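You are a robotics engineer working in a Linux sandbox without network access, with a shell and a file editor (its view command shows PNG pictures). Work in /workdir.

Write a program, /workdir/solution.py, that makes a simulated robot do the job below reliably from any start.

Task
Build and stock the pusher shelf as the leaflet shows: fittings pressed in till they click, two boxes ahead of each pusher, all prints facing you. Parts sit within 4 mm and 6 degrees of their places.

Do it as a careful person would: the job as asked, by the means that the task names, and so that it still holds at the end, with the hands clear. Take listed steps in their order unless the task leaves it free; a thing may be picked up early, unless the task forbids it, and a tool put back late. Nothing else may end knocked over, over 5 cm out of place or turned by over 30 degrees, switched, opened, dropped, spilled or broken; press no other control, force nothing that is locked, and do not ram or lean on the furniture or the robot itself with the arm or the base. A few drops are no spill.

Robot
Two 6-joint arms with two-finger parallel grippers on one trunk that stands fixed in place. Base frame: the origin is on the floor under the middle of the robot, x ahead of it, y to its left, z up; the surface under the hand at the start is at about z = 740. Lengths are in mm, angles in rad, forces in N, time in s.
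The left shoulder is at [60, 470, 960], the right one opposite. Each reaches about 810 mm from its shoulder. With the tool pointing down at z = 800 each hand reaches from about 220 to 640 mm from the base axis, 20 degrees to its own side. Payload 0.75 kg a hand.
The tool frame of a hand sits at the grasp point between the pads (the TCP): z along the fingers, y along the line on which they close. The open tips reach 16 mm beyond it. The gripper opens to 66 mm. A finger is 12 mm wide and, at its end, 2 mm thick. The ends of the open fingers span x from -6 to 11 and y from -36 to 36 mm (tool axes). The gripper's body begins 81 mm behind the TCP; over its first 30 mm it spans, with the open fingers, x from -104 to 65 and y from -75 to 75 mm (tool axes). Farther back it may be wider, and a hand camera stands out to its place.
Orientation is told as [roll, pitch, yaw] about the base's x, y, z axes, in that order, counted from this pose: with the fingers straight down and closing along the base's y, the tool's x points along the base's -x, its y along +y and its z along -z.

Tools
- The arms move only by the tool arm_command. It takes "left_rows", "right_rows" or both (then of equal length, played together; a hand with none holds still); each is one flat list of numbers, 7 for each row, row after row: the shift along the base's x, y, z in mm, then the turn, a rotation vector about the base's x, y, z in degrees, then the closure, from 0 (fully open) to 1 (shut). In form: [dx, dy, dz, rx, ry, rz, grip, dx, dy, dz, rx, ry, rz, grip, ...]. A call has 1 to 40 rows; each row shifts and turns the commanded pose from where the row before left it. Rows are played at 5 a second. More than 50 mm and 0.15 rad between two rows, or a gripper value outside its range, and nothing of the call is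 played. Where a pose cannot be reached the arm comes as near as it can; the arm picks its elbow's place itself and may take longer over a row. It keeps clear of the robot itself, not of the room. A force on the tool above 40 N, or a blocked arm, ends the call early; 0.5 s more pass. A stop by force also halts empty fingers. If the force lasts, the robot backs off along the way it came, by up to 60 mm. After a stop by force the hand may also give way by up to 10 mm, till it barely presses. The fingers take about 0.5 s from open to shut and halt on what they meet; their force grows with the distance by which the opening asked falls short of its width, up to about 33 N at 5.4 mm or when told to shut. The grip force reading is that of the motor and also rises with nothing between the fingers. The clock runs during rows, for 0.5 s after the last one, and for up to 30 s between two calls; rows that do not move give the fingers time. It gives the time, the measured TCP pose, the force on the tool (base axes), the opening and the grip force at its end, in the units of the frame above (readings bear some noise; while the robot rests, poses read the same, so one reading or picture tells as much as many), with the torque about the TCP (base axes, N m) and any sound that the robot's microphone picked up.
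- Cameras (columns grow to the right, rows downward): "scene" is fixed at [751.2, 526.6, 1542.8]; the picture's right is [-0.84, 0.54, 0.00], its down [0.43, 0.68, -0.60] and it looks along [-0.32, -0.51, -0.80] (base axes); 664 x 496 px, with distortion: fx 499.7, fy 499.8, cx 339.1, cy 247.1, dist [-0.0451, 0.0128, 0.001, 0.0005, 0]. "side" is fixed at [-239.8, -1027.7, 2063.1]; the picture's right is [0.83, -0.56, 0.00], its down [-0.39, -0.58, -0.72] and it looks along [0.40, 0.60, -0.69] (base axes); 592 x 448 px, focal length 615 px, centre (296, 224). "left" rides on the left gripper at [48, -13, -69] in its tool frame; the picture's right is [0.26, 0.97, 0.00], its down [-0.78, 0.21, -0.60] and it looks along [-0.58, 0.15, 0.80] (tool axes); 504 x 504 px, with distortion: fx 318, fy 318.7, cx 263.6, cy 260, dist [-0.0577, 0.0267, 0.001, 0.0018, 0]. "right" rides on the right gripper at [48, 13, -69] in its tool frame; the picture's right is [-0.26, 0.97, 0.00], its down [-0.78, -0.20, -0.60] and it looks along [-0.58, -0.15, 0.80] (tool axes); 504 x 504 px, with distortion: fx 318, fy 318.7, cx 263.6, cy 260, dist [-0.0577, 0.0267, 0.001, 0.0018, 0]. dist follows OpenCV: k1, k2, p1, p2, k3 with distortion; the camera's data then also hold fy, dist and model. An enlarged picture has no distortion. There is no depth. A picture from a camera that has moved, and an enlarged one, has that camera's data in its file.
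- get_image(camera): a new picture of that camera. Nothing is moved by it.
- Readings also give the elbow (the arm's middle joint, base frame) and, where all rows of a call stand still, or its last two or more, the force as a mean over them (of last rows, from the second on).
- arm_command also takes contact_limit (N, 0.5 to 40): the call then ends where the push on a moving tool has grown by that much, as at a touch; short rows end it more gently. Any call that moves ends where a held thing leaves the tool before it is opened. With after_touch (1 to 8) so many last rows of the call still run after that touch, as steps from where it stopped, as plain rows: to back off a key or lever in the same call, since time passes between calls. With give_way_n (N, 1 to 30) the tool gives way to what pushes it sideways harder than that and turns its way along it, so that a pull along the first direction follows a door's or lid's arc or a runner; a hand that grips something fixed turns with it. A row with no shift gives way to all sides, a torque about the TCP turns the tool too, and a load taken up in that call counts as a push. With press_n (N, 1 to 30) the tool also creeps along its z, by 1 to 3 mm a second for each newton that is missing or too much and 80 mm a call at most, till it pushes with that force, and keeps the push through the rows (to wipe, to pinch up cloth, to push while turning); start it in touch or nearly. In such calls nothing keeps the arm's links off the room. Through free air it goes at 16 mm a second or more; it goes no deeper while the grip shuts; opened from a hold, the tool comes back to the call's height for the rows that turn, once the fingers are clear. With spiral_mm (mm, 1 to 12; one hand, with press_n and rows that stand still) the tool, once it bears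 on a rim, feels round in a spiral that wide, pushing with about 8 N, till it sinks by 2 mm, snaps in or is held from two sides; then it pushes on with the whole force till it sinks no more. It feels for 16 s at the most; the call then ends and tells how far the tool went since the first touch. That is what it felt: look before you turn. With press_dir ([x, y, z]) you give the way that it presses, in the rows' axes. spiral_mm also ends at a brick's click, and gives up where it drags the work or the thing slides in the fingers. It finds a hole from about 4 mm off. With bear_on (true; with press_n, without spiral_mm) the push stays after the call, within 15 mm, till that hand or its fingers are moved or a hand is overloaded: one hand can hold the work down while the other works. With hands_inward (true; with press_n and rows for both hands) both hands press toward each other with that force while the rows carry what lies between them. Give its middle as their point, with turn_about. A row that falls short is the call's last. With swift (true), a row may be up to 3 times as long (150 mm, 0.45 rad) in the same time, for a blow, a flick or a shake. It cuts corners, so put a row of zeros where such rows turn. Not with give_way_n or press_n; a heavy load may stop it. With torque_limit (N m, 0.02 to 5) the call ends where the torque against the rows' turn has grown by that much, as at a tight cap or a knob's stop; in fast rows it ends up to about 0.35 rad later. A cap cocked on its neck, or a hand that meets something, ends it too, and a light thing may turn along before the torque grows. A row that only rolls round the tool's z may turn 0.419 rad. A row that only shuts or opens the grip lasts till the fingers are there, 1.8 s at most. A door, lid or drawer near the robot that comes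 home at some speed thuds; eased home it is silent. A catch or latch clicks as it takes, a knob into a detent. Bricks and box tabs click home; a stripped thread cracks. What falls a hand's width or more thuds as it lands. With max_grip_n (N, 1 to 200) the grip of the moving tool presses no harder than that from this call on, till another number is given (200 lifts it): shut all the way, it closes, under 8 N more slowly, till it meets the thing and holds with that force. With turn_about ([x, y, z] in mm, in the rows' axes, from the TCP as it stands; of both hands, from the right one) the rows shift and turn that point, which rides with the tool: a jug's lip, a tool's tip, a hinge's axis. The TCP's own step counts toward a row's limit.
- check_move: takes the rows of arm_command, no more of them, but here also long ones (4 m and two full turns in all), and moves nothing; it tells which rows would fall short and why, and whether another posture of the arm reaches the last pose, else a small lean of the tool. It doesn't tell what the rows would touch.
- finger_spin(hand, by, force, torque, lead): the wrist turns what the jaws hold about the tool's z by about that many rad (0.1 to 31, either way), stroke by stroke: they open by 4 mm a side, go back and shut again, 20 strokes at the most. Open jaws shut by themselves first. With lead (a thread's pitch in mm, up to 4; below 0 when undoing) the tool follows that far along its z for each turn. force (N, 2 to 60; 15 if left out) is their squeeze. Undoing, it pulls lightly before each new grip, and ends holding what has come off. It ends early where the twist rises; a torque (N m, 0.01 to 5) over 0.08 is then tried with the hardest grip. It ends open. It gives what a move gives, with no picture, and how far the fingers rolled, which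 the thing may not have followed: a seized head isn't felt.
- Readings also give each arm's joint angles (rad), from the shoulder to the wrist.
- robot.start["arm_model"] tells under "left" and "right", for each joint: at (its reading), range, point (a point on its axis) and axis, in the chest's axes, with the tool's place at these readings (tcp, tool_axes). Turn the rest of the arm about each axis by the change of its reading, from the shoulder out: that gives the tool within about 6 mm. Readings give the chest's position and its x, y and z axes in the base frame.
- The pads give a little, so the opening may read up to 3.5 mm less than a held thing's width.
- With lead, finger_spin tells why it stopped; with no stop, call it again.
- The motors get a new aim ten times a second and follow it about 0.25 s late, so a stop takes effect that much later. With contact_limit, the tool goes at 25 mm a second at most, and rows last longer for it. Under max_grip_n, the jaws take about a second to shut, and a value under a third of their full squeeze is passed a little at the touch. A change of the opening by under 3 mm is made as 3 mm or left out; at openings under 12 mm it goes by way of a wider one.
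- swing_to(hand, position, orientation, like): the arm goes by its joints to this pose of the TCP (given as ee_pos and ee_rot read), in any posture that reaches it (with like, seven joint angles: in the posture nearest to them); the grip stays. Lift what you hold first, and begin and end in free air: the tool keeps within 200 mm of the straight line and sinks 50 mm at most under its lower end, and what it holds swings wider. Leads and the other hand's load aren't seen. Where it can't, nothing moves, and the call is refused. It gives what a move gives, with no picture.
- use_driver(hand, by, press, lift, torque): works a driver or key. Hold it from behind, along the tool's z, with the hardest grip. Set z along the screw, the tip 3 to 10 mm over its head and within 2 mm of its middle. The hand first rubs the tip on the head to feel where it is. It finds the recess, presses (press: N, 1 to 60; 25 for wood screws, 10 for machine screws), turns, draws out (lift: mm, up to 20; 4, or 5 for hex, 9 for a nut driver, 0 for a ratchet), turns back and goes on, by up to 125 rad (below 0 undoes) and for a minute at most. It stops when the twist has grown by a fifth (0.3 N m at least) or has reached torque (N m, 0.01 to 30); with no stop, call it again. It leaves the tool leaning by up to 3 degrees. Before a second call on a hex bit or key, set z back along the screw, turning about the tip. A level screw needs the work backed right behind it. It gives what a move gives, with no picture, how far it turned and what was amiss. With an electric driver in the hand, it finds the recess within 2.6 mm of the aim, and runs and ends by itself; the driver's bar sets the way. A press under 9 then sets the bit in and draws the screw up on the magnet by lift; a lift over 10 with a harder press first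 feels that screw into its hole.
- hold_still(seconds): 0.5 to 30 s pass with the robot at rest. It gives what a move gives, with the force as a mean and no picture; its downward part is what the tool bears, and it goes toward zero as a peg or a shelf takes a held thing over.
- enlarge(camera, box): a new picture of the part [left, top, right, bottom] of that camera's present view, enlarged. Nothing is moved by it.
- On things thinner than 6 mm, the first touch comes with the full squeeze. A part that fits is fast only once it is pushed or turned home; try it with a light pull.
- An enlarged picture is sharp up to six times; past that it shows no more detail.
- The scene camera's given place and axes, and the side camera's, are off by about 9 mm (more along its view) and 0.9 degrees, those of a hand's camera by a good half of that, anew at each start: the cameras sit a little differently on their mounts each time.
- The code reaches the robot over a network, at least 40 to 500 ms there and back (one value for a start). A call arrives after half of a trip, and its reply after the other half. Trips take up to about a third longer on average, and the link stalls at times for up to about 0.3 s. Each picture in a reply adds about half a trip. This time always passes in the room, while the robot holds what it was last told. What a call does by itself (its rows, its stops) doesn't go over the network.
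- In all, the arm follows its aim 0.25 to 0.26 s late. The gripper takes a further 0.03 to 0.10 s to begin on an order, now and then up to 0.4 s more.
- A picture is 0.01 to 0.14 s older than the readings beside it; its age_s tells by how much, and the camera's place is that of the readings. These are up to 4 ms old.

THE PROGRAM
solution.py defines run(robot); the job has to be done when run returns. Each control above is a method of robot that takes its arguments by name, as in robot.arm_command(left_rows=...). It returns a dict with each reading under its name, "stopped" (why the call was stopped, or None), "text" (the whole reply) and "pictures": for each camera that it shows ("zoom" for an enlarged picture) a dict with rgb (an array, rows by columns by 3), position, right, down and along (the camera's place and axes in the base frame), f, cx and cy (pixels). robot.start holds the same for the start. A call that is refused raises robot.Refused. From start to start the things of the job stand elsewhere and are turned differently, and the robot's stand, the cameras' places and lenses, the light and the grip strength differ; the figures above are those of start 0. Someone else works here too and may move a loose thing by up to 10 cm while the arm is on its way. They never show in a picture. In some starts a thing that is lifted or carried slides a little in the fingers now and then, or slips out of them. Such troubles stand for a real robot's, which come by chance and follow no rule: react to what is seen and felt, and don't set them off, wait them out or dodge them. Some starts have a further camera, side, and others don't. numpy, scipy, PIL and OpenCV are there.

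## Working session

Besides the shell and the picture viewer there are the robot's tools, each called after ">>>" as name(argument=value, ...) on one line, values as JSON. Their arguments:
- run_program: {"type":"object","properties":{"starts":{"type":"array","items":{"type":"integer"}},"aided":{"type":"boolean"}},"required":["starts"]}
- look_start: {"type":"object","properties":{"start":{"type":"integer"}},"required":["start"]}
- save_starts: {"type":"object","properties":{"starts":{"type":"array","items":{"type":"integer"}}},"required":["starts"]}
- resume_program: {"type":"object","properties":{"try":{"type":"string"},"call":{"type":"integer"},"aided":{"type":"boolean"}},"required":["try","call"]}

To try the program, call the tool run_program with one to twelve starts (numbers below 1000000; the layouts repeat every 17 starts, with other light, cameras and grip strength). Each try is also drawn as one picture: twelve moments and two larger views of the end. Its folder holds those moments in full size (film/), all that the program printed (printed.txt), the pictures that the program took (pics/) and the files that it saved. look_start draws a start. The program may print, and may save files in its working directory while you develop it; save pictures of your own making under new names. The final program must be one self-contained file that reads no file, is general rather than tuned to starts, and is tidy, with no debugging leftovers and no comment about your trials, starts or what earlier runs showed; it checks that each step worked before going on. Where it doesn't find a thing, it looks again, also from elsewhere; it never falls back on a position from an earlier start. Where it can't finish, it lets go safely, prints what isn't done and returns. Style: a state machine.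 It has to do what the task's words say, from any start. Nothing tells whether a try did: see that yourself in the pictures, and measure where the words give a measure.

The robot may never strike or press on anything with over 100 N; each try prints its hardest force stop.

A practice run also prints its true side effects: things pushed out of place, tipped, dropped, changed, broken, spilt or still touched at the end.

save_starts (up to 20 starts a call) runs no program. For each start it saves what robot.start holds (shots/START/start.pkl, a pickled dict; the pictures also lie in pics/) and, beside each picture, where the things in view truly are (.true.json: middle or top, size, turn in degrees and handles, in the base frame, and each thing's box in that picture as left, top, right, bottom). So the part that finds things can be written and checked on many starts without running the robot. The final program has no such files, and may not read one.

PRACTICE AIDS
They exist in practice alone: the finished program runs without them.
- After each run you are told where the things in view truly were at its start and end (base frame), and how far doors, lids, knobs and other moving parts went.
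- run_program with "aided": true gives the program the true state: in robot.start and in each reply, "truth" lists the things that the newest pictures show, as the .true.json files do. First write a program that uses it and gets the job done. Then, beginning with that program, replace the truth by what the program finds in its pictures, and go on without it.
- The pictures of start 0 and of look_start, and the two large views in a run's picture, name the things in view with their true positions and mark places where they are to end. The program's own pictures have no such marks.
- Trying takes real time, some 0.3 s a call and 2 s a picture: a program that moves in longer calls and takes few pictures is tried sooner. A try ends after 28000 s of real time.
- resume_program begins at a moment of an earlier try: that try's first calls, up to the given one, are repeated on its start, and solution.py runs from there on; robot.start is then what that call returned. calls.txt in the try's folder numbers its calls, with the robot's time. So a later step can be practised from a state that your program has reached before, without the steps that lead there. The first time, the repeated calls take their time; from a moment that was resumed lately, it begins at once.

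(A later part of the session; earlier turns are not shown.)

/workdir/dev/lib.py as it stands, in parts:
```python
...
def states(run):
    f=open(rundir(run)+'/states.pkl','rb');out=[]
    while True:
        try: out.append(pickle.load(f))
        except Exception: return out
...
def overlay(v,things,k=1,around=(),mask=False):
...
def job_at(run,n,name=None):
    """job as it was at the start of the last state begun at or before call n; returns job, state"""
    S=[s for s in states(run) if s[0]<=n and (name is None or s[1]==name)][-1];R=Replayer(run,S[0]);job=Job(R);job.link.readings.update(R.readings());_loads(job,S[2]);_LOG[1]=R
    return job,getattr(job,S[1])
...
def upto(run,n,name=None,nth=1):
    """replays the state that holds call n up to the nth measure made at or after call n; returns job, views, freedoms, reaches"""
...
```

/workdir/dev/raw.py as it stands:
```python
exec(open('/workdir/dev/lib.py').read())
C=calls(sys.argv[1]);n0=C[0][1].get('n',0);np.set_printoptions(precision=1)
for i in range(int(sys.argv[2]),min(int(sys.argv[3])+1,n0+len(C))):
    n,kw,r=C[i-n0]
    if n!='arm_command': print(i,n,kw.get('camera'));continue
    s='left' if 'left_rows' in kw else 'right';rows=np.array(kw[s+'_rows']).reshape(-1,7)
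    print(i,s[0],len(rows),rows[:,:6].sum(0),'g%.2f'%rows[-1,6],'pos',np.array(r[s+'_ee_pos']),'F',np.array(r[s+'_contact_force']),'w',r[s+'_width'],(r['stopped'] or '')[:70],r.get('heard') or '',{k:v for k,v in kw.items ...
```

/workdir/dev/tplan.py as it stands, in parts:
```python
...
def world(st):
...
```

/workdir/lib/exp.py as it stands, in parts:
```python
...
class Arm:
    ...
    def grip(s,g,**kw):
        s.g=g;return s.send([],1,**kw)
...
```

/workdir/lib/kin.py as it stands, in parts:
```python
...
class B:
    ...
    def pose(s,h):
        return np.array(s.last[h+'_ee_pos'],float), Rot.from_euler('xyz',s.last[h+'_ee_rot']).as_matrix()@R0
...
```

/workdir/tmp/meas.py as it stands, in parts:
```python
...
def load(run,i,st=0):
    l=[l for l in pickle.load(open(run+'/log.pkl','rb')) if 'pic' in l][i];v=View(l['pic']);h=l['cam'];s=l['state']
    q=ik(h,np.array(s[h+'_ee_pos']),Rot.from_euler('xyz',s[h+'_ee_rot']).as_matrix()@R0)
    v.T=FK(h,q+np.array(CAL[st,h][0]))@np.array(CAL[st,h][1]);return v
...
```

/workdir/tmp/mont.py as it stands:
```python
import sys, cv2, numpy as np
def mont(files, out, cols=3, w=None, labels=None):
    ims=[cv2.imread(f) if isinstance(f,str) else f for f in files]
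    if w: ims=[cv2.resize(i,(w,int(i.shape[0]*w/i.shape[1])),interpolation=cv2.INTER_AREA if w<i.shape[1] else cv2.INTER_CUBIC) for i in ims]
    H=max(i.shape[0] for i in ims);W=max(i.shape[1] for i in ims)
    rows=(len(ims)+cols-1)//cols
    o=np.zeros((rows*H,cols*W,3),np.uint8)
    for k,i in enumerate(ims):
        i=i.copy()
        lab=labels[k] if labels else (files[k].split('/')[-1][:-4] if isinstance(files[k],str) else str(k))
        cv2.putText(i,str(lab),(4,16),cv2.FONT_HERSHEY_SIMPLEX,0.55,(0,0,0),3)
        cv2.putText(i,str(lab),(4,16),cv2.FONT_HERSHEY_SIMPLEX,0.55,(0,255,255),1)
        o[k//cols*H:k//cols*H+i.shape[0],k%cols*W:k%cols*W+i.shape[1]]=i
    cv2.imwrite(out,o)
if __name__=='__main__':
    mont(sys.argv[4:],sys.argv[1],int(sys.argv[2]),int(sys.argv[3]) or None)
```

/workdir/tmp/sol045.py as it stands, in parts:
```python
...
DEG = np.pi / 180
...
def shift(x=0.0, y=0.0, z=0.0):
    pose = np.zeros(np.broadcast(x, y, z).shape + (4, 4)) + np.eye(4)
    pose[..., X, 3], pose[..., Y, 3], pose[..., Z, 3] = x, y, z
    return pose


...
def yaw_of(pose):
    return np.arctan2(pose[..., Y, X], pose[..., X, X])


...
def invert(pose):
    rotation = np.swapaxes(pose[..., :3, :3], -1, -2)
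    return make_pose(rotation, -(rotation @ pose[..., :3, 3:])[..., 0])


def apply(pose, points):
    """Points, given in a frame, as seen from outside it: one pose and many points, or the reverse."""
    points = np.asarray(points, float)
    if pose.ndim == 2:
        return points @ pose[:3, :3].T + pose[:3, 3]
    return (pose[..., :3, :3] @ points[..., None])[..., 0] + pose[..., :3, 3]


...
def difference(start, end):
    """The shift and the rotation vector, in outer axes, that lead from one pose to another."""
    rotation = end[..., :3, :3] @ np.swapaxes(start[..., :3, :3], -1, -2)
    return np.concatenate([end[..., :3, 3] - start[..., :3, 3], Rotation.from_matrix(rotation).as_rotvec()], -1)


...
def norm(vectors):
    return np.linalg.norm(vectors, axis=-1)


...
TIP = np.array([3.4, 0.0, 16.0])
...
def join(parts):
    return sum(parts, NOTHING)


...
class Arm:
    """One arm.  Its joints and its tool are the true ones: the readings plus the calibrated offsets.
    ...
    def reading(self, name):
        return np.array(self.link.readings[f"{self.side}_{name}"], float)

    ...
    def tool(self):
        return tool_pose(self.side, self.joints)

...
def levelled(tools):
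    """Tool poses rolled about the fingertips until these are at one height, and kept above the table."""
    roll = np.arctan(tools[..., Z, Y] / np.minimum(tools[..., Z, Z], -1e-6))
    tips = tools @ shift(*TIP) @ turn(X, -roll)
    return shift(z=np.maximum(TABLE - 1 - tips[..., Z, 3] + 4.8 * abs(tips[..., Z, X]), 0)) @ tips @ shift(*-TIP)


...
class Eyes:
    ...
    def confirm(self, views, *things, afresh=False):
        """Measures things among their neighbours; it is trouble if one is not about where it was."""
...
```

```bash
cd /workdir; export OMP_NUM_THREADS=1 OPENBLAS_NUM_THREADS=1; cat > tmp/t.py <<'E'
exec(open('/workdir/dev/lib.py').read())
job,views,fr,re=upto('045_start1',582,'reach')
t=job.plan.thing
job.eyes.confirm(views,t)
cv2.imwrite('tmp/a.png',np.hstack([overlay(views[0],[],1),overlay(views[0],[t],1)]))
g=job.plan.legs[0].grip
print(apply(levelled(t.pose@g.pose),TIP),apply(job.helper.tool,TIP),job.helper.offsets/DEG)
job,st=job_at('045_start1',588,'pick');a=job.helper
print(apply(a.tool,TIP),apply(invert(job.plan.thing.pose)@a.tool,TIP),a.tool[:3,:3])
# heights at all picks
for run in ('045_start1','045_start2','045_start6'):
  for s in states(run):
    if s[1]=='pick':
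        job,st=job_at(run,s[0],'pick');l=job.plan.legs[0];a=job.arms[l.side];t=job.plan.thing
        if t.kind in('divider','track'): print(run[-1],s[0],t.kind,l.side,l.grip.width,'z %.1f'%(apply(a.tool,TIP)[2]-740),'goal %.1f'%(apply(levelled(t.pose@l.grip.pose),TIP)[2]-740),'F',a.reading('contact_force'))
E
python3 tmp/t.py
```

```text
[359.8 432.1 739. ] [362.4 430.8 761.4] [-1.4 -0.6  0.2  2.9 -0.4  1.6]
[362.5 431.9 742.5] [  1.9 -52.3  22.6] [[-0.8  0.6  0. ]
 [ 0.6  0.8  0. ]
 [-0.   0.  -1. ]]
1 73 track right 30 z 4.3 goal 6.3 F [ 1.9  4.9 -1.8]
1 108 track right 30 z 4.9 goal 5.1 F [-1.8 -0.7  1.9]
1 143 track right 30 z 3.9 goal 4.5 F [-7.1 -3.   0.8]
1 219 track right 30 z 3.7 goal 4.5 F [ 0.1 -0.3  0.4]
1 324 track right 30 z 5.1 goal 4.5 F [-3.4 -2.7  2.1]
1 438 track right 30 z 4.2 goal 4.5 F [1.4 0.6 1. ]
1 476 track right 30 z 4.5 goal 4.5 F [-0.5  0.1  2.2]
1 518 track right 3.5 z 48.3 goal 47.0 F [ 0.2 -0.1  0.8]
1 588 divider left 44 z 2.5 goal -1.0 F [-3.5 -0.6 21.4]
2 72 track right 30 z 3.0 goal 4.5 F [ 2.5  1.8 -4. ]
2 95 track right 3.5 z 47.1 goal 47.0 F [ 1.9  0.1 -1.9]
2 196 track right 30 z 3.7 goal 4.5 F [ 0.2  0.5 -1.9]
2 280 track right 30 z 5.4 goal 4.5 F [1.2 0.5 1.3]
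2 326 track right 3.5 z 48.5 goal 47.0 F [ 1.  -0.1  1.7]
2 381 divider left 2.4 z 30.4 goal 30.0 F [ 0.7 -0.7  1. ]
2 401 divider right 2.4 z 30.3 goal 30.0 F [ 0.1 -0.5  1.4]
2 441 divider left 44 z 1.4 goal -1.0 F [ 0.2  4.  12.7]
2 488 divider left 2.4 z 29.3 goal 30.0 F [-1.2  0.6  1.1]
2 510 divider right 2.4 z 29.1 goal 30.0 F [ 0.5 -0.4  1.2]
2 545 divider left 2.4 z 31.7 goal 30.0 F [ 0.8 -1.3  1.6]
2 565 divider right 2.4 z 31.7 goal 30.0 F [-1.4  1.4  1.9]
6 70 track right 30 z 5.6 goal 5.7 F [-5.6 -3.9  1.8]
6 89 track right 30 z 5.1 goal 4.5 F [-0.5  0.6  1.2]
6 105 track right 30 z 4.8 goal 4.5 F [0.4 0.6 2.3]
6 151 track right 30 z 5.2 goal 4.5 F [-3.7 -1.5  1.3]
6 178 track right 30 z 6.2 goal 5.1 F [-3.3 -4.   2. ]
6 204 track right 30 z 7.2 goal 5.7 F [1.  0.4 2.6]
6 248 divider left 2.4 z 29.8 goal 30.0 F [-0.2  0.3  0.9]
6 269 divider right 2.4 z 29.3 goal 30.0 F [-1.  -2.7  2.5]
6 301 divider left 2.4 z 28.9 goal 30.0 F [ 2.2 -0.4 -2.2]
6 321 divider right 2.4 z 31.6 goal 30.0 F [-2.5 -2.9  1.6]
6 352 divider left 44 z 0.7 goal -1.0 F [-0.4  1.1  6.7]
6 394 divider left 44 z 2.1 goal -1.0 F [-10.9   3.5   9.9]
```

View /workdir/tmp/a.png

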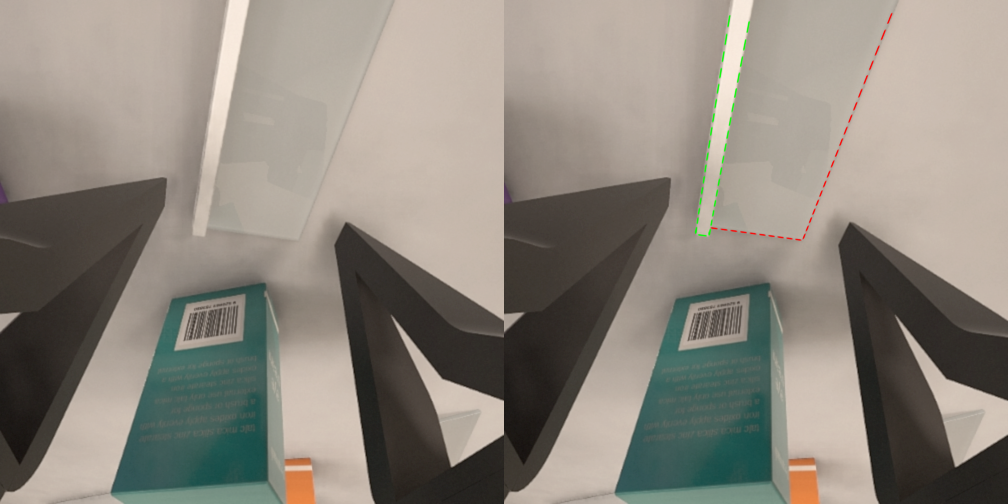

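```bash
cd /workdir; export OMP_NUM_THREADS=1 OPENBLAS_NUM_THREADS=1; cat > dev/slides.py <<'E'
exec(open('/workdir/dev/lib.py').read())
np.set_printoptions(precision=1)
for run in sys.argv[1:]:
  for s in states(run):
    if s[1]=='slide_deck':
        job,st=job_at(run,s[0],'slide_deck');side,g,poses=job.plan.legs[0];a=job.arms[side];d=job.world.deck
        print(run,s[0],side,g.width,'at',apply(g.pose,TIP)[:2],'lean %.0f'%(np.arccos(-g.pose[2,2])/DEG),'from',d.pose[:2,3],round(yaw_of(d.pose)/DEG),'to',poses[-1][:2,3],round(yaw_of(poses[-1])/DEG))
        inner=job.eyes.measure;out=[]
        def m(v,f,r,*k):
            x=inner(v,f,r,*k)
            if r[0]==40:
                lead=invert(d.pose)@a.tool@shift(*TIP)@invert(g.pose@shift(*TIP));t=apply(invert(d.pose)@a.tool,TIP)-apply(g.pose,TIP)
                out.append('y%.0f lag%.0f s%.0f z%.1f w%.0f F%.0f/%.0f T%.1f'%(yaw_of(d.pose)/DEG,yaw_of(lead)/DEG,norm(t[:2]),t[2],a.width,norm(a.reading('contact_force')[:2]),a.reading('contact_force')[2],a.reading('torque')[2]))
            return x
        job.eyes.measure=m
        try: st()
        except Exception as e: out.append('SLIP')
        print('    ',' | '.join(out))
E
python3 dev/slides.py 045_start1 045_start2 045_start3 045_start6 045_start13 | cut -c1-700
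```

```text
045_start1 162 left 41 at [-14.1   0. ] lean 15 from [509.1 119.8] -88 to [505.9  25.1] -89
     y-87 lag1 s1 z1.8 w41 F22/18 T-0.0 | y-87 lag0 s2 z1.7 w41 F23/16 T-0.1 | y-88 lag0 s2 z1.8 w41 F17/12 T-0.1 | y-89 lag0 s2 z1.7 w41 F11/12 T0.2
045_start1 187 right 41 at [42.  0.] lean 23 from [502.5  23.2] -90 to [ 500. -105.] -90
     y-89 lag1 s0 z1.6 w41 F17/2 T-0.2 | y-88 lag1 s0 z1.5 w41 F15/4 T-0.1 | y-88 lag0 s1 z1.3 w41 F13/8 T0.2 | y-88 lag-1 s1 z1.3 w41 F14/9 T0.5 | y-89 lag-1 s2 z1.3 w41 F13/9 T0.4 | y-91 lag-0 s1 z1.3 w41 F13/6 T0.2 | y-91 lag-0 s1 z1.1 w41 F15/6 T-0.1 | y-91 lag-0 s2 z1.3 w41 F11/5 T-0.0 | y-91 lag-0 s1 z1.2 w41 F10/4 T-0.1
045_start1 562 right 41 at [-14.1   0. ] lean 0 from [ 471.5 -140.3] -91 to [ 500. -135.] -90
     y-91 lag0 s0 z0.7 w41 F23/14 T-0.2 | y-89 lag0 s2 z0.3 w41 F22/14 T-0.1 | y-89 lag0 s2 z0.3 w41 F18/15 T-0.2 | y-89 lag0 s2 z0.4 w41 F18/15 T-0.1 | y-90 lag-0 s2 z0.7 w41 F18/13 T-0.1
045_start2 115 right 41 at [42. 25.] lean 0 from [560.3 -86.1] -179 to [558.4 -88.3] -146
     y-179 lag3 s1 z0.2 w42 F9/5 T-0.9 | y-173 lag11 s3 z0.3 w44 F2/2 T-0.8 | y-159 lag14 s3 z0.5 w45 F2/4 T-0.9 | y-148 lag16 s4 z0.4 w46 F5/5 T-1.0 | y-147 lag16 s4 z0.4 w46 F3/7 T-1.0 | y-146 lag16 s4 z0.4 w46 F12/2 T-0.9
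045_start2 139 right 36.5 at [95.8  5. ] lean 0 from [564.4 -95.1] -146 to [ 524. -120.] -90
     y-146 lag3 s1 z0.7 w37 F4/8 T-0.8 | y-141 lag12 s3 z0.5 w40 F6/6 T-0.9 | y-127 lag16 s5 z0.4 w41 F7/4 T-0.9 | y-117 lag18 s5 z0.5 w42 F8/6 T-1.0 | y-107 lag21 s6 z0.6 w43 F9/7 T-1.1 | y-97 lag23 s7 z0.6 w44 F10/8 T-1.1 | y-94 lag24 s7 z0.5 w45 F7/9 T-1.4 | SLIP
045_start2 177 right 41 at [-14.1   0. ] lean 23 from [561.6 -98.1] -93 to [ 524. -120.] -90
     y-92 lag0 s0 z1.1 w41 F15/1 T0.1 | y-90 lag0 s1 z1.1 w41 F14/2 T0.1
045_start3 87 left 41 at [-14.1 -20. ] lean 30 from [563.5  54.7] -161 to [543.6   4.1] -90
     y-161 lag1 s0 z1.5 w41 F17/9 T-0.3 | y-159 lag2 s3 z1.2 w41 F15/8 T-0.1 | y-152 lag4 s6 z1.4 w41 F12/5 T-0.3 | y-146 lag8 s7 z1.5 w42 F11/4 T-0.4 | SLIP
045_start3 114 left 41 at [-14.1   0. ] lean 38 from [537.4   7. ] -145 to [537.9   6.2] -90
     y-144 lag4 s2 z1.0 w41 F4/8 T-0.6 | SLIP
045_start3 139 left 41 at [-14.1   0. ] lean 38 from [539.1   6.2] -144 to [538.9   5.5] -90
     y-144 lag4 s3 z1.1 w41 F1/8 T-0.3 | SLIP
045_start3 161 left 41 at [-14.1   0. ] lean 38 from [537.5   5.1] -144 to [538.    5.8] -90
     y-143 lag4 s3 z1.1 w41 F2/6 T-0.4 | SLIP
045_start3 183 left 41 at [-14.1   0. ] lean 38 from [538.5   3.9] -143 to [536.5   6.8] -90
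     y-143 lag3 s2 z1.3 w41 F6/4 T-0.6 | y-142 lag14 s3 z3.9 w42 F7/3 T-0.6 | SLIP
045_start3 205 left 41 at [-14.1   0. ] lean 38 from [535.9   6.7] -142 to [536.9   6.6] -90
     y-141 lag4 s3 z1.1 w41 F2/7 T-0.4 | SLIP
045_start3 226 left 41 at [-14.1   0. ] lean 30 from [534.4   9.3] -142 to [535.8   7.7] -95
     y-141 lag4 s0 z1.2 w41 F2/4 T-0.5 | SLIP
045_start6 123 right 36.5 at [ 95.8 -20. ] lean 15 from [561.9  22.8] -87 to [ 548. -150.] -90
     y-88 lag1 s0 z1.2 w36 F16/2 T-0.2 | y-87 lag1 s0 z1.2 w36 F13/2 T-0.0 | y-87 lag0 s1 z1.2 w36 F15/4 T-0.0 | y-88 lag0 s1 z1.4 w36 F13/5 T0.2 | y-89 lag0 s1 z1.6 w36 F14/5 T0.3 | y-90 lag0 s1 z1.5 w36 F13/5 T0.2 | y-90 lag0 s1 z1.5 w36 F13/6 T0.1 | y-91 lag0 s1 z1.4 w36 F15/4 T0.1
045_start13 102 right 36.5 at [ 95.8 -20. ] lean 8 from [518.3  28.9] -90 to [476. -75.] -90
     y-91 lag0 s0 z1.2 w36 F16/2 T-0.1 | y-90 lag1 s1 z1.0 w36 F16/0 T-0.3 | y-89 lag0 s1 z1.2 w36 F13/4 T-0.2 | y-89 lag0 s1 z1.3 w36 F15/5 T-0.1 | y-90 lag-0 s1 z1.5 w36 F14/5 T0.0
```

```bash
cd /workdir; export OMP_NUM_THREADS=1 OPENBLAS_NUM_THREADS=1; python3 dev/brief.py 045_start2 130 1100 1 | cut -c1-330 | grep -v ":pick"
```

```text
[132 t=243] reach deck None score 3 [(right, 36.5, 0)] h1 h0
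 139:slide_deck !!slide_deck the right arm cannot reach that far
 155:recover !!recover the right arm cannot reach that far
 157:recover
 159:search
[167 t=311] reach deck None score 15 [(right, 41, 23)] h1 h3
 177:slide_deck
[186 t=347] reach track right track score 32 [(right, 30, 0)] h1 h3
 198:insert S[-2.1 -2.7 20 -0.1 -0.9 0.3]
 203:fit_in h3 S[0.1 -0.1 4.5 -0.1 -0.1 0.2] h3 P12@17.2 P14@17.1 P18@17.0 P23@16.9 P27@16.8 S[0.1 0.1 2.3 1.3 -0.5 -0.1] P11@18.0 P14@17.9 P17@17.8 P22@17.7 P27@17.6 S[1 -3.1 3.6 3.2 1.3 1.5] !!fit_in the right track does not go in
 230:recover
 231:insert S[2.4 1.3 11.3 -0.3 0.3 -1.4]
 235:fit_in h3 S[1.4 -0.9 6.5 -0.4 0.1 0.5] h3 P15@17.7 P18@17.6 P22@17.5 P27@17.3 S[0.2 0.1 3.1 0.7 0.9 0.2] P9@17.2 P14@17.0 P17@17.0 P23@16.8 P24@16.7 S[-0.2 -0.1 2.7 0.1 0.4 0]
 263:press_home h0 P10@22.4 P16@21.8 SNAP P22@21.1
[272 t=541] reach track middle track score 30 [(right, 30, 0)] h2 h0
 282:insert S[-3.8 -7.8 15.9 -0.4 -1.2 0.9]
 287:fit_in h3 S[0.4 -1 8.9 -0.9 0.3 -0.4] h3 P10@17.7 P14@17.6 P18@17.5 P22@17.3 P26@17.3 S[0 0.5 2.2 0.1 0.5 0.2]
 308:press_home h0 P10@22.9 P13@22.8 P17@22.6 SNAP P18@21.8
[318 t=634] reach track left track score 17 [(right, 3.5, 0)] h1 h0
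 328:insert S[2.1 -2.7 20.3 -0.6 -6 -1.4]
 333:fit_in h2 S[-0.3 0.6 7.7 -0.3 1.9 -0.1] h0 P11@61.0 P14@61.0 P17@61.0 P22@60.9 P26@60.8 S[-0.2 -0.6 2.7 -0.1 2.3 -0.2] P14@59.4 P18@59.2 P25@59.0 S[-0.3 8.4 1.6 0.3 2 0.3]
 358:press_home h2 P7@23.0 P10@22.4 P15@22.1 P17@22.0 P21@21.9 P24@21.6 P30@21.4 SNAP P32@21.0
[374 t=757] reach divider None score 22 [(left, 2.4, 0)] h0 h0
 383:set_down h1
[391 t=789] reach divider divider 4 score 34 [(right, 2.4, 0)] h0 h2
 403:insert S[4.4 3.9 105.9 -0.2 -0.8 -0.5]
 408:fit_in h3 S[0.7 -3.2 7 -0.7 -0.4 -0.1] h3 S[1.3 -0.9 7 -0.5 -0.3 -0.3] h3 S[-0.4 -0.4 8.8 -0.3 0 0] P7@43.7 P12@43.5 SNAP P18@42.6
[432 t=866] reach divider divider 1 score 17 [(left, 44, 90), (right, 2.4, 30)] h0 h3
 443:hand_over h0 h0 451 take width 2.0 tip [366.3 -58.9 927.7]
 453:insert S[0.2 -3.9 99.7 -0.3 0.1 0.3]
 460:fit_in h3 S[-1.1 0.3 9.2 0.3 -0.3 0.4] h3 P7@44.0 P10@43.9 P14@43.6 SNAP P15@42.7
[478 t=973] reach divider None score 22 [(left, 2.4, 23)] h1 h1
 490:set_down h1
[499 t=1021] reach divider divider 3 score 33 [(right, 2.4, 0)] h2 h1
 512:insert S[1.7 1.4 100.4 -0.7 -0.8 -0.4]
 517:fit_in h3 S[-1.2 0.1 7.5 0.2 -0.7 -0.3] h3 S[0.3 -1.2 7.9 -0.1 -0.7 -0.1] h1 P10@40.4 P12@40.4 SNAP P16@39.4
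[537 t=1094] reach divider None score 16 [(left, 2.4, 38)] h1 h0
 547:set_down h1
[556 t=1136] reach divider divider 2 score 29 [(right, 2.4, 15)] h1 h0
 567:insert S[-1.2 1 97 -1.1 -0.2 -0.5]
 572:fit_in h3 S[0.3 -2.9 6.8 0.4 0 0.7] h3 P12@45.3 P13@45.2 P18@44.9 P20@44.8 SNAP P21@43.9
[591 t=1207] reach fence fence score 34 [(right, 4, 0)] h1 h0
 602:insert S[-1.8 2.6 104.5 0.3 2.9 0.5]
 606:fit_in h3 S[-1 -0.5 11.8 0.2 0.4 0.1] h1 S[-1 -1 13.9 0.5 0.6 0.2] h3 P12@49.7 P16@49.6 P21@49.5 P29@49.4 S[5.1 1.1 6.3 1 -0.3 0.3] P14@45.3 P16@45.2 SNAP P18@44.3
[634 t=1300] reach teal first teal box score 32 [(right, 28, 8)] h2 h3
 648:insert S[-4 -30.3 69.6 -0.9 -1 -0.1]
 653:stock h0 S[1.4 -32.4 45.4 -1 -0.1 0.3] h2 S[1.3 5.8 44.1 0.9 -1 -0.1] h3 S[0.5 4.4 44.7 -0.7 -0.2 0.7]
[672 t=1374] reach teal None score 17 [(left, 48, 30)] h0 h3
 683:set_down h1
[692 t=1416] reach teal second teal box score 30 [(right, 28, 8)] h1 h1
 704:insert S[1.8 -40.3 127.8 -0.7 -0.8 0.4]
 709:stock h0 S[-0.1 -40.5 47.8 -0.2 0.4 -0.5] h3 S[-1.9 4.5 44.7 0.5 0.4 0.2] h1 S[-0.2 5.2 44.8 0.5 -0.3 0]
 725:press_home h0 P6@102.2 P13@101.6
[733 t=1491] reach purple first purple box score 35 [(right, 28, 0)] h2 h0
 744:insert S[1.7 -31.7 123.9 1.3 -1.5 0.9]
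 748:stock h0 S[1 -33.1 43 -0.5 -0.2 0.9] h2 h3 S[-1 4.2 45.6 0.1 0.1 -0.5]
[763 t=1547] reach purple None score 31 [(left, 28, 0)] h1 h0
 773:set_down h1
[781 t=1579] reach purple second purple box score 35 [(right, 28, 0)] h1 h1
 793:insert S[2.7 -34.5 129.6 -0.9 1 0.5]
 798:stock h2 S[-1.5 -38.7 44.8 0.5 0.8 -0.1] h3 S[-0.7 5.5 44.4 0.4 -0.3 0.1]
 813:press_home h1 P10@102.2
[821 t=1658] reach orange first orange box score 35 [(right, 28, 0)] h2 h1
 833:insert S[-0.7 -29.9 122 1.6 -2.7 0.7]
 837:stock h0 S[-0.5 -32.6 45 -0.8 1.4 1] h1 S[-1.6 4.8 44.7 -0.6 0 -0.4] h1
[849 t=1712] reach orange None score 31 [(left, 28, 0)] h0 h0
 858:set_down h0
[865 t=1742] reach orange second orange box score 35 [(right, 28, 0)] h0 h0
 875:insert S[-1.9 -40.2 131.7 -1.1 -2.2 -0.2]
 880:stock h0 S[0.8 -38.6 47.6 0.8 0 -0.1] h2 S[-1.5 5.5 43.9 0.1 0.4 -0.3] h2 S[5 5.7 46.8 0.2 -3.8 -0.5] h0 S[0.5 5.8 46.6 0 -0.1 -0.3]
 901:press_home h1 P7@101.8 P12@101.3
[910 t=1828] reach strip price strip score 33 [(right, 3, 0)] h1 h1
 922:insert S[9.1 0.9 138.8 17.8 1.4 -0.3]
 926:fit_in h1 S[-1 -1.3 13.4 10.6 0.5 0] h1 S[1.2 -0.1 12.6 13.3 -0.3 -0.3] h2 P10@34.3 P13@33.8 S[-2 3.5 6.1 15.2 1.5 -0.7] P16@32.4 S[0.1 4.8 5.5 18.9 1.2 -1.1] !!fit_in the price strip does not go in
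 947:recover
 948:insert S[2.1 -8.9 134.9 19.9 0.5 0.3]
 952:fit_in h3 S[1.1 -5.7 1.7 11.6 2.2 -1.9] h3 S[-3.5 -5 12.4 11.5 0.4 -2.8] h3 S[4.6 4.2 16.9 11 -0.4 1.1] h3 S[-1.6 3.6 11.8 13.2 -0.2 2.5] P15@35.8 S[0.5 1.8 11.8 15.7 -0.5 2.1] !!fit_in the price strip does not go in
 983:recover
 984:insert S[5.2 -1.1 130.1 16.8 -1.2 -1]
 988:fit_in h2 S[-1.2 -2 14.1 10 0.4 1.2] h0 S[0.4 -1 12.8 13.6 -0.2 -0.1] h1 P16@27.0 S[-1.4 0.6 3.5 14.5 -0.1 0] P15@25.8 S[-0.8 -0.3 1.4 15.5 -0.4 -0.9]
 1010:press_home h1 P13@48.5 P17@48.5 P21@48.3 P27@48.1 P34@47.8
[1022 t=2078] reach flag flag score 27 [(right, 10, 0)] h0 h0
 1031:insert S[1.7 0.1 106.9 0.2 0.5 -0.3]
 1035:fit_in h0 S[1.3 -0.6 13.1 -0.4 -0.4 0.1] h1 P24@29.1 P28@29.0 S[0 0 8 -1.2 0.6 -1.1] P7@20.5 P10@20.2 P14@19.9 P16@19.9 SNAP P19@19.1
 1055:park
 1057:report
END 1057 2155.8
```

```bash
cd /workdir; export OMP_NUM_THREADS=1 OPENBLAS_NUM_THREADS=1; cat > dev/homes.py <<'E'
exec(open('/workdir/dev/lib.py').read())
np.set_printoptions(precision=1)
import multiprocessing as mp
def one(arg):
    run,s=arg;out=[]
    job,st=job_at(run,s[0],s[1]);oh=Arm.home_in;of=Arm.follow;G=[None]
    def E(a): return difference(G[0][0]@shift(*G[0][1]),a.tool@shift(*G[0][1]))*[1,1,1,57,57,57]
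    def fo(a,path,*k,**kw):
        q=a.joints;lead=a.lead;of(a,path,*k,**kw)
        if G[0]: out[-1][3].append((E(a),(path[-1]-q)*1e3,(a.joints-q)*1e3,lead*1e3,a.reading('contact_force'),a.link.robot.n))
    def hi(a,goal,point=TIP,*x,**k):
        G[0]=goal,point;out.append((run,s[1],E(a),[],job.plan.thing.kind));r=oh(a,goal,point,*x,**k);G[0]=None;return r
    Arm.follow=fo;Arm.home_in=hi
    try: st()
    except Exception as e: pass
    Arm.follow=of;Arm.home_in=oh
    return out
if __name__=='__main__':
    jobs=[(run,s[:2]) for run in sys.argv[1:] for s in states(run) if s[1] in('reach','fit_in','stock','press_home','hand_over')]
    R=sum(mp.Pool(2).map(one,jobs,1),[]);pickle.dump(R,open('/workdir/tmp/homes.pkl','wb'));print(len(R))
E
time python3 dev/homes.py 045_start2 045_start6 045_start1; cat > tmp/t.py <<'E'
import pickle,numpy as np
np.set_printoptions(precision=1,suppress=True,linewidth=200)
R=pickle.load(open('tmp/homes.pkl','rb'))
for st in ('reach','fit_in','stock'):
    L=[r for r in R if r[1]==st]
    print(st,len(L),'moves',np.bincount([len(r[3]) for r in L]),'first rms',np.sqrt(np.mean([r[2]**2 for r in L],0)),'last rms',np.sqrt(np.mean([(r[3][-1][0] if r[3] else r[2])**2 for r in L],0)))
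n=0
for r in R:
    if r[1]=='fit_in' and len(r[3])==3 and r[4]in('divider','track','fence') and n<9:
        n+=1;print(r[4],r[2][[0,1,2,5]])
        for e,c,g,l,F,k in r[3]: print('   ',k,e[[0,1,2,5]],'cmd',c.round().astype(int),'got',g.round().astype(int),'lead',l.round().astype(int),'F',F.round().astype(int))
E
python3 tmp/t.py
```

```text
284
reach 134 moves [53 47 21 13] first rms [1.1 1.1 2.1 0.4 0.3 0.3] last rms [0.7 0.7 1.2 0.4 0.4 0.2]
fit_in 90 moves [ 7 20 10 53] first rms [2.  1.7 1.9 0.3 0.4 0.4] last rms [1.2 0.9 1.1 0.4 0.4 0.2]
stock 39 moves [13  7  9 10] first rms [2.4 1.5 1.9 0.3 0.4 0.3] last rms [0.9 0.7 1.2 0.3 0.3 0.2]
track [-0.2 -0.9  1.3 -0.2]
    205 [-0.6 -1.4 -0.2 -0.2] cmd [ 0  2  0  3 -5 -5] got [ 0  3  0 -1  0  0] lead [-5 10 13  6 -9 -9] F [-2 -2  2]
    206 [-0.6 -1.5 -0.4 -0.2] cmd [ 0  0  0  4 -6 -6] got [ 0  0  1  0 -1  0] lead [-4 13  7  5 -4 -8] F [-2 -1  1]
    207 [-0.2  0.2 -3.3  0.3] cmd [ 0  0  0  4 -6 -6] got [ -1   2   7   7 -18 -12] lead [-4 13  7  5 -4 -8] F [2 2 1]
track [-0.1 -0.1 -3.5  0.2]
    210 [1.1 0.5 1.3 0.1] cmd [ 0 -6  0  0  5  3] got [ 0 -8 -1 -1  2  2] lead [-4 12  3  1  5 -2] F [ 8  5 -2]
    211 [-1.2  0.   0.4 -0.1] cmd [0 2 0 1 3 1] got [0 0 3 5 5 1] lead [ -4 -12   3   1   3   5] F [-3 -2  0]
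    212 [ 1.4  0.4  0.1 -0.2] cmd [ 0  0  0 -3 -5 -1] got [  0   0   0  -5 -12   4] lead [-3 14  1 -1  0  5] F [2 1 0]
track [ 1.3 -2.4  3.3 -1.4]
    236 [-1.3 -1.2 -1.9  0.3] cmd [  0   6   0  13  -6 -29] got [  0   9   2  10  -3 -33] lead [  7   5 -17   5  -5   6] F [1 1 1]
    237 [-1.9 -1.4 -2.3  0.4] cmd [ 0 -4  0  2 -5  5] got [ 0  0  1  0  1 -1] lead [ 4 12 -8  4 -3 -3] F [ 3  2 -1]
    238 [-1.  -0.9 -1.9  0.3] cmd [ 0 -4  0  1 -7  6] got [  0  -4   6   0 -11   0] lead [  4 -15  -7   3  -5   8] F [ 3  3 -2]
track [-0.9 -1.4 -1.5  0.5]
    241 [-1.2 -0.5 -0.8  0. ] cmd [ 0 -3  0  4 -4  8] got [ 0  0 -3  5  3  7] lead [  4 -13 -11   3   1   8] F [ 3  3 -2]
    242 [-0.8 -1.5 -0.5 -0. ] cmd [ 0  0  0 -1 -6  1] got [-2 -1  2  0  0 -1] lead [  4 -15  -6   1  -6   6] F [-1  0 -2]
    243 [ 0.7 -0.5 -0.4 -0. ] cmd [ 0  0  0  4 -7 -2] got [  0  -2   3  -1 -11   1] lead [  5 -12  -6  -3  -5   6] F [ 5  4 -2]
track [ 0.1 -1.  -2.7  0.1]
    289 [-0.5 -0.6  1.3  0. ] cmd [ 0 -5  0  4  2  1] got [  0   2 -17   4  23   1] lead [-2 13  0 -1  7 -1] F [-3 -2 -1]
    290 [-0.3  0.  -1.6 -0. ] cmd [ 0  2  0  1 -5  0] got [-1  4  1  3 -8 -1] lead [ -2 -17  11   3 -14   5] F [1 1 1]
    291 [-1.4 -0.3  0.7 -0.3] cmd [ 0 -3  0 -1  2  0] got [ 0 -1 -5  1 13  5] lead [-1 12  6  1  0  5] F [-1  0 -1]
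track [-1.  -0.4  0.9 -0.4]
    294 [-0.4 -0.6 -3.   0.3] cmd [ 0  1  0 -1 -6 -6] got [ -1   4   5  -1 -12 -13] lead [ -2 -14   9   0  -5   2] F [-6 -3  2]
    295 [ 0.3 -0.2 -2.1  0.2] cmd [ 0 -5  0  1  2  5] got [ 1 -2  1 -3 -3  4] lead [-1 12  4 -3  2 -1] F [ 8  7 -2]
    296 [-1.  -1.  -1.   0.1] cmd [ 0 -4  0  1  4  3] got [-1 -2  1  3  8  0] lead [ -2 -15   4   0   4   6] F [-1 -1 -1]
divider [-0.   1.8  1.5 -0.2]
    410 [-2.6 -2.3 -2.8  0.3] cmd [ 0  3  0 -7  1  0] got [  1   3   9 -12   1  -3] lead [ 2 10 13  3 -7 -9] F [-5 -2  0]
    411 [-0.4  0.7 -2.1 -0.1] cmd [ -4  -7   3  14 -13  -4] got [ -2  -2   1  11 -14   1] lead [ 2 13  2  0  2 -3] F [ 2  1 -3]
    412 [-1.9 -0.9 -1.9 -0.1] cmd [ 0 -4  0 -4  3  0] got [-1  0  0 -1  9 -1] lead [ -5 -16   8   4  -1  -8] F [ 0  0 -3]
divider [-3.2 -0.7 -1.  -0.1]
    415 [ 1.3 -0.   0.5  0.1] cmd [ -2  -3   2  -1 -13  -2] got [  0  -1  -3  -7 -12   0] lead [ -4 -15   7  -4  -2  -5] F [ 4  2 -2]
    416 [0.7 1.7 1.3 0.1] cmd [0 0 0 3 5 1] got [ 0 -1 -1  7  1 -3] lead [ -5 -14  10   1  -2  -6] F [ 4  2 -2]
    417 [-0.6 -0.1 -0.3 -0. ] cmd [ 0  2  0 -5  4  4] got [ 0  2  3 -3  3  3] lead [ -4 -12   8   0   3  -3] F [-4 -2  2]
divider [-0.9 -1.3 -1.  -0.3]
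    420 [-0.9 -0.1 -0.8  0.1] cmd [ 0 -2  0  3 -4 -7] got [-1  1 -3  6  1 -9] lead [-4 13  6 -3  2  5] F [ 1  0 -2]
    421 [ 2.3  0.8  1.  -0.1] cmd [ 0 -2  0 -1 -2  1] got [  0  -3   0  -4 -11   4] lead [ -3 -15   7   1  -4  -3] F [ 5  3 -1]
    422 [ 0.4 -0.3  0.8 -0.1] cmd [ 0  2  0  2  8 -2] got [ 0 -1  2  1  6  0] lead [ -4 -12   7  -1   3   4] F [-1  0  1]
real	0m41.350s
user	1m19.553s
sys	0m1.972s
```

```bash
cd /workdir; export OMP_NUM_THREADS=1 OPENBLAS_NUM_THREADS=1; cat >> dev/lib.py <<'E'
def sights(run,n,name):
    """replays a state; gives (call, views, snapshot of things) after each confirm"""
    job,st=job_at(run,n,name);inner=job.eyes.confirm;out=[]
    def confirm(views,*things,**k):
        try: inner(views,*things,**k)
        finally: out.append((job.link.robot.n,[copy.copy(v) for v in views],[copy.copy(t) for t in job.world.things],[job.world.things.index(t) for t in things]))
    job.eyes.confirm=confirm
    try: st()
    except (Trouble,StopIteration) as e: print('ended',e)
    return out
def panel(S,out='tmp/a.png',size=504,plain=False):
    rows=[]
    for n,views,things,idx in S:
        t=things[idx[-1]];row=[]
        for v in views:
            for shown in ([[]] if plain else [])+[[t]]:
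                im=cv2.resize(overlay(v,shown,1,[u for u in things if u is not t]),(size,size),interpolation=cv2.INTER_AREA);cv2.putText(im,str(n),(3,14),0,.5,(0,0,255),1);row.append(im)
        rows.append(np.hstack(row))
    cv2.imwrite('/workdir/'+out,np.vstack(rows))
E
cat > tmp/t.py <<'E'
exec(open('/workdir/dev/lib.py').read())
S=sights('045_start2',926,'fit_in');print([s[0] for s in S])
panel([S[0],S[2]],size=450,plain=True)
E
python3 tmp/t.py
```

```text
ended the price strip does not go in
[930, 934, 942, 947]
```

View /workdir/tmp/a.png

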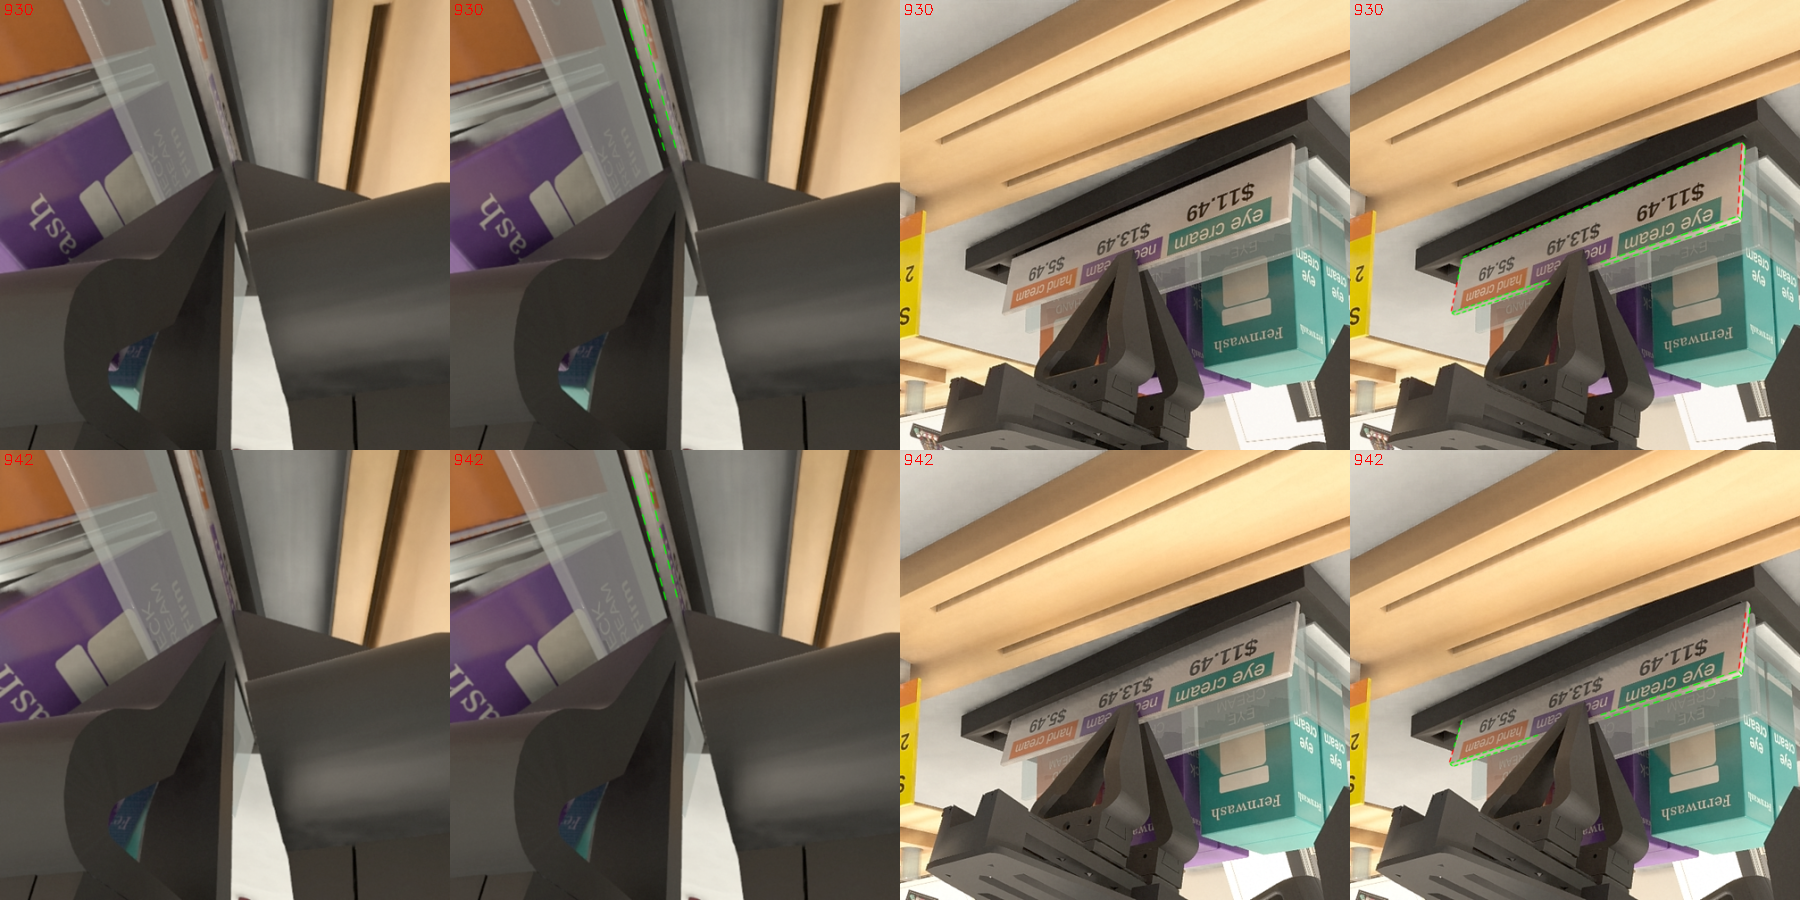

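```bash
cd /workdir; export OMP_NUM_THREADS=1 OPENBLAS_NUM_THREADS=1; python3 dev/raw.py 045_start2 928 946 | cut -c1-150; python3 dev/brief.py 045_start2 918 947 2 | grep measure | cut -c1-220;  python3 dev/brief.py 045_start6 410 1100 1 | cut -c1-330 | grep -v ":pick" | grep -A12 "reach fence\|reach strip\|reach flag" | grep -v "teal\|purple"
```

```text
928 r 2 [-1.1  1.2 -0.9  0.3  0.2  0.8] g1.00 pos [ 420.2 -106.2  801.6] F [-3.2 -3.4  0.9] w 1.8   
929 get_image right
930 enlarge left
931 r 4 [-3.5  0.6 10.8  0.2 -3.9 -0.2] g1.00 pos [ 419.5 -105.8  802.2] F [ 4.5  3.6 -1.9] w 1.8   
932 r 3 [ -2.9  -3.7 -14.4  -1.4   1.2  -0.2] g1.00 pos [ 419.1 -107.1  800.7] F [-0.8 -0.4  1.4] w 1.8   
933 get_image right
934 enlarge left
935 r 3 [ 2.9  5.2 14.8  1.7 -1.1  0.6] g1.00 pos [ 417.9 -105.5  802.1] F [ 2.4  4.3 -2.9] w 1.8   
936 r 2 [ 1.2 -0.7  0.3 -0.  -0.3 -0.6] g1.00 pos [ 419.1 -105.7  802.6] F [ 2.8  2.6 -2.3] w 1.8   
937 r 11 [ -3.   -3.4 -27.3  -1.2   1.   -0. ] g1.00 pos [ 420.8 -104.6  794.9] F [-0.5 -1.1  6.2] w 1.8   
938 r 4 [-3.3 -2.9 -6.7 -0.6  0.8 -0.2] g1.00 pos [ 420.9 -104.7  794. ] F [-1.5 -1.5  9.9] w 2.0   
939 r 4 [-3.4 -3.  -6.6 -0.6  0.8 -0.2] g1.00 pos [ 421.  -104.9  793.5] F [ 2.4  0.9 12.9] w 2.0   
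940 r 5 [12.4  8.8 26.4  2.5 -2.8  0.2] g1.00 pos [ 421.4 -105.2  793.7] F [0.6 1.  0.6] w 1.8   
941 get_image right
942 enlarge left
943 r 1 [0. 0. 0. 0. 0. 0.] g1.00 pos [ 419.2 -105.9  792.1] F [ 1.8 -1.4 10.4] w 2.0   {'press_n': 10, 'spiral_mm': 4, 'press_dir': [0, 0, -1]}
944 r 4 [-3.3 -3.2 -7.  -0.7  0.9 -0.3] g1.00 pos [ 419.3 -105.9  792. ] F [ 2.2 -1.5 16. ] w 2.0   
945 r 2 [ 3.4  3.2  6.9  0.3 -0.7  0.1] g1.00 pos [ 419.6 -105.9  792.1] F [ 2.5 -0.6 10.8] w 2.0   
946 get_image right
   930 measure de56 st73 te56 pu28 te39 or58 st75 or59 pu61 fe46 fl18 di0 di58 di9 di65 tr0 tr0 tr0 d=[-1.4 -2 0 0 0 0.1] drift [-3 9 3 0 -1 1] [4 1 1 0 -5 -2] hand [6.1 -0.4 -3 1.4 -2 1.1] 0.5s S[-1 -1.3 13.4 10.6 0.5 0
   934 measure de54 st76 te69 pu32 te41 or59 st72 or57 pu71 fe51 fl13 di0 di53 di10 di58 tr0 tr0 tr0 d=[-0.6 -0.6 0 0 0 -0.1] drift [-3 9 3 0 1 4] [4 1 1 0 -5 -2] hand [6.4 -0.1 -3 0.8 -1.9 1] 0.5s S[1.2 -0.1 12.6 13.3 -
   942 measure de54 st73 te70 pu26 te59 or48 st71 or49 pu62 fe51 fl13 di0 di48 di12 di68 tr0 tr16 tr0 d=[0.1 0.5 0 0 0 0] drift [-3 9 3 0 -2 2] [4 1 1 1 -5 -2] hand [6.2 -0.1 -3.4 1.9 -2.5 1.5] 0.5s S[-2 3.5 6.1 15.2 1.5
   947 measure de54 st73 te67 pu26 te68 or48 st69 or56 pu49 fe40 fl14 di0 di41 di10 di64 tr0 tr23 tr0 d=[-0.9 -0.8 0 0 0 0] drift [-5 11 3 2 0 6] [5 0 1 1 -5 -2] hand [6.9 -0.3 -5 3.3 -1.4 -0.1] 0.5s S[0.1 4.8 5.5 18.9 1
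[433 t=813] reach fence fence score 24 [(right, 4, 23)] h2 h1
 446:insert S[2.9 0.6 102.2 0.4 1.1 -0.6]
 450:fit_in h3 S[-0.4 -1.1 15 0.9 0.1 0.5] h1 P9@50.6 P16@50.6 P21@50.7 P24@50.7 S[-3.9 0.3 2.3 1.3 1 -0.1] P14@50.5 P18@50.5 P22@50.6 P25@50.7 S[-11.6 0.8 3.9 3.9 1.6 0.3] !!fit_in the fence does not go in
 473:recover
 474:insert S[-7.6 -11.6 100.8 -6.5 -0.7 0]
 478:fit_in h3 S[-5.5 -1.1 16.9 1.5 2.2 -0.6] h3 S[-1.2 1.4 15.8 1 1.2 -0.1] h3 S[-1.5 -2.1 11.5 -0.8 2 0.5] h3 P10@46.6 P15@45.9 P18@45.7 SNAP P22@44.9
 519:insert S[1.3 -34.3 68.4 -0.6 -1.3 0.5]
 524:stock h0 S[0.3 -31.2 45.7 -0.9 0 -0.5] h2 S[0.9 7 45.3 0.9 -0.5 0.2] h3 S[0.1 5.1 46.5 0.4 -0.3 0.1] h2 S[0.8 5.2 46.8 0.5 0 0.2] h1 S[-1 5.8 46.9 0.4 0.6 0]
 561:set_down h0
 581:insert S[4.8 -36.6 124.6 0.1 -2.6 0.1]
--
[799 t=1426] reach strip price strip score 26 [(right, 3, 15)] h1 h0
 810:insert S[-2.6 0.2 142.1 14.7 -1.5 -1.2]
 814:fit_in h3 S[5.9 1 10.6 12.5 -0.3 1.3] h2 S[-0.2 -2.1 16.1 13.8 -2.1 -1.3] h1 S[0.8 -0.5 15.3 13.8 -1.6 -0.8] h3 S[-2.4 4.6 9.3 14.4 0.6 1.1] P15@43.2 S[-3.3 7.9 11.1 16.5 -0.4 -0.6] !!fit_in the price strip does not go in
 842:recover
 843:insert S[3.9 -2.2 128.7 16.9 -0.7 1]
 847:fit_in h2 S[-4.4 -1.4 12.7 12.2 0.5 0.3] h1 S[0.5 -1.1 13.5 14.2 -0.8 -0.8] h3 S[0.8 -1 15.1 14.9 -1.7 -1] h0 S[-3 4.9 10.5 13.7 0.4 2.6] P5@39.3 P6@39.3 P9@39.0 P12@38.8 S[0.9 1.1 5.6 17 -0.5 -1.5] !!fit_in the price strip does not go in
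 874:recover
 875:insert S[-2.9 4.6 143.7 17.3 0.9 0.3]
 879:fit_in h3 S[-1.2 -2 13.1 9.6 -0.3 1.1] h1 S[1.6 -0.7 13.7 13.2 -0.7 -0.5] h1 S[0.1 -1.7 15.3 13.9 -1.3 -1.1] h2 S[-3.2 5.2 11.1 15.8 0 1.9] P13@45.1 S[-7.7 7.1 11.3 18.1 -0.2 -0.9] !!fit_in the price strip does not go in
 903:recover
 904:set_down h2
[914 t=1643] reach strip price strip score 27 [(right, 3, 15)] h0 h0
 923:insert S[4.5 5.2 140.9 17.4 2 -1.3]
 927:fit_in h1 S[2 -3.9 15.7 10.5 -3.5 1.4] h2 S[-1.2 -1.8 16.2 13.1 -1.2 -1.4] h2 S[-0.8 2.8 10.5 14.7 1.9 1.9] h2 P10@33.3 P13@32.6 S[3 -0.6 3.9 13.6 -1.7 -1.3] P10@33.9 P11@34.0 P20@33.5 S[5.1 -0.2 5 15.7 -2.2 -1.3] !!fit_in the price strip does not go in
 957:recover
 958:insert !!insert the strip is not where it was
 962:recover
 962:insert S[6.4 -0.1 131.3 10.3 3.3 1.6]
 966:fit_in h3 S[0 -0.9 10.7 11.7 4.4 -0.8] h3 S[0.2 -1.4 8.8 12.4 2 1] h2 S[1.9 -0.2 14.4 13.7 -2 -1.3] h0 P8@38.5 P12@37.7 S[1.4 -0.3 -0.3 13.8 0.6 -0.7]
 993:press_home h0 P14@48.5 P17@48.5 P22@48.8 P28@48.6 P33@48.5
[1004 t=1808] reach flag flag score 29 [(right, 10, 0)] h0 h0
 1014:insert S[6 -4.5 110.1 -1.4 -3.7 -0.5]
 1018:fit_in h1 S[-4.5 -0.2 14.2 0.9 1.8 1.2] h3 S[-1.3 1.4 14.2 1.3 -0.5 -0.4] h3 S[-2.4 0.1 15.4 0.5 -1 0.1] P14@33.8 P19@33.8 P22@33.8 P28@33.8 S[-0.7 1.8 15.5 1.7 -1.1 0.6] !!fit_in the flag does not go in
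 1044:recover
 1045:set_down !!set_down the flag is not where it was
 1048:recover
 1049:set_down !!set_down the flag is not where it was
 1051:recover
 1051:set_down !!set_down the flag is not where it was
 1053:recover
 1053:set_down !!set_down the flag is not where it was
 1055:report
END 1055 1905.1
```

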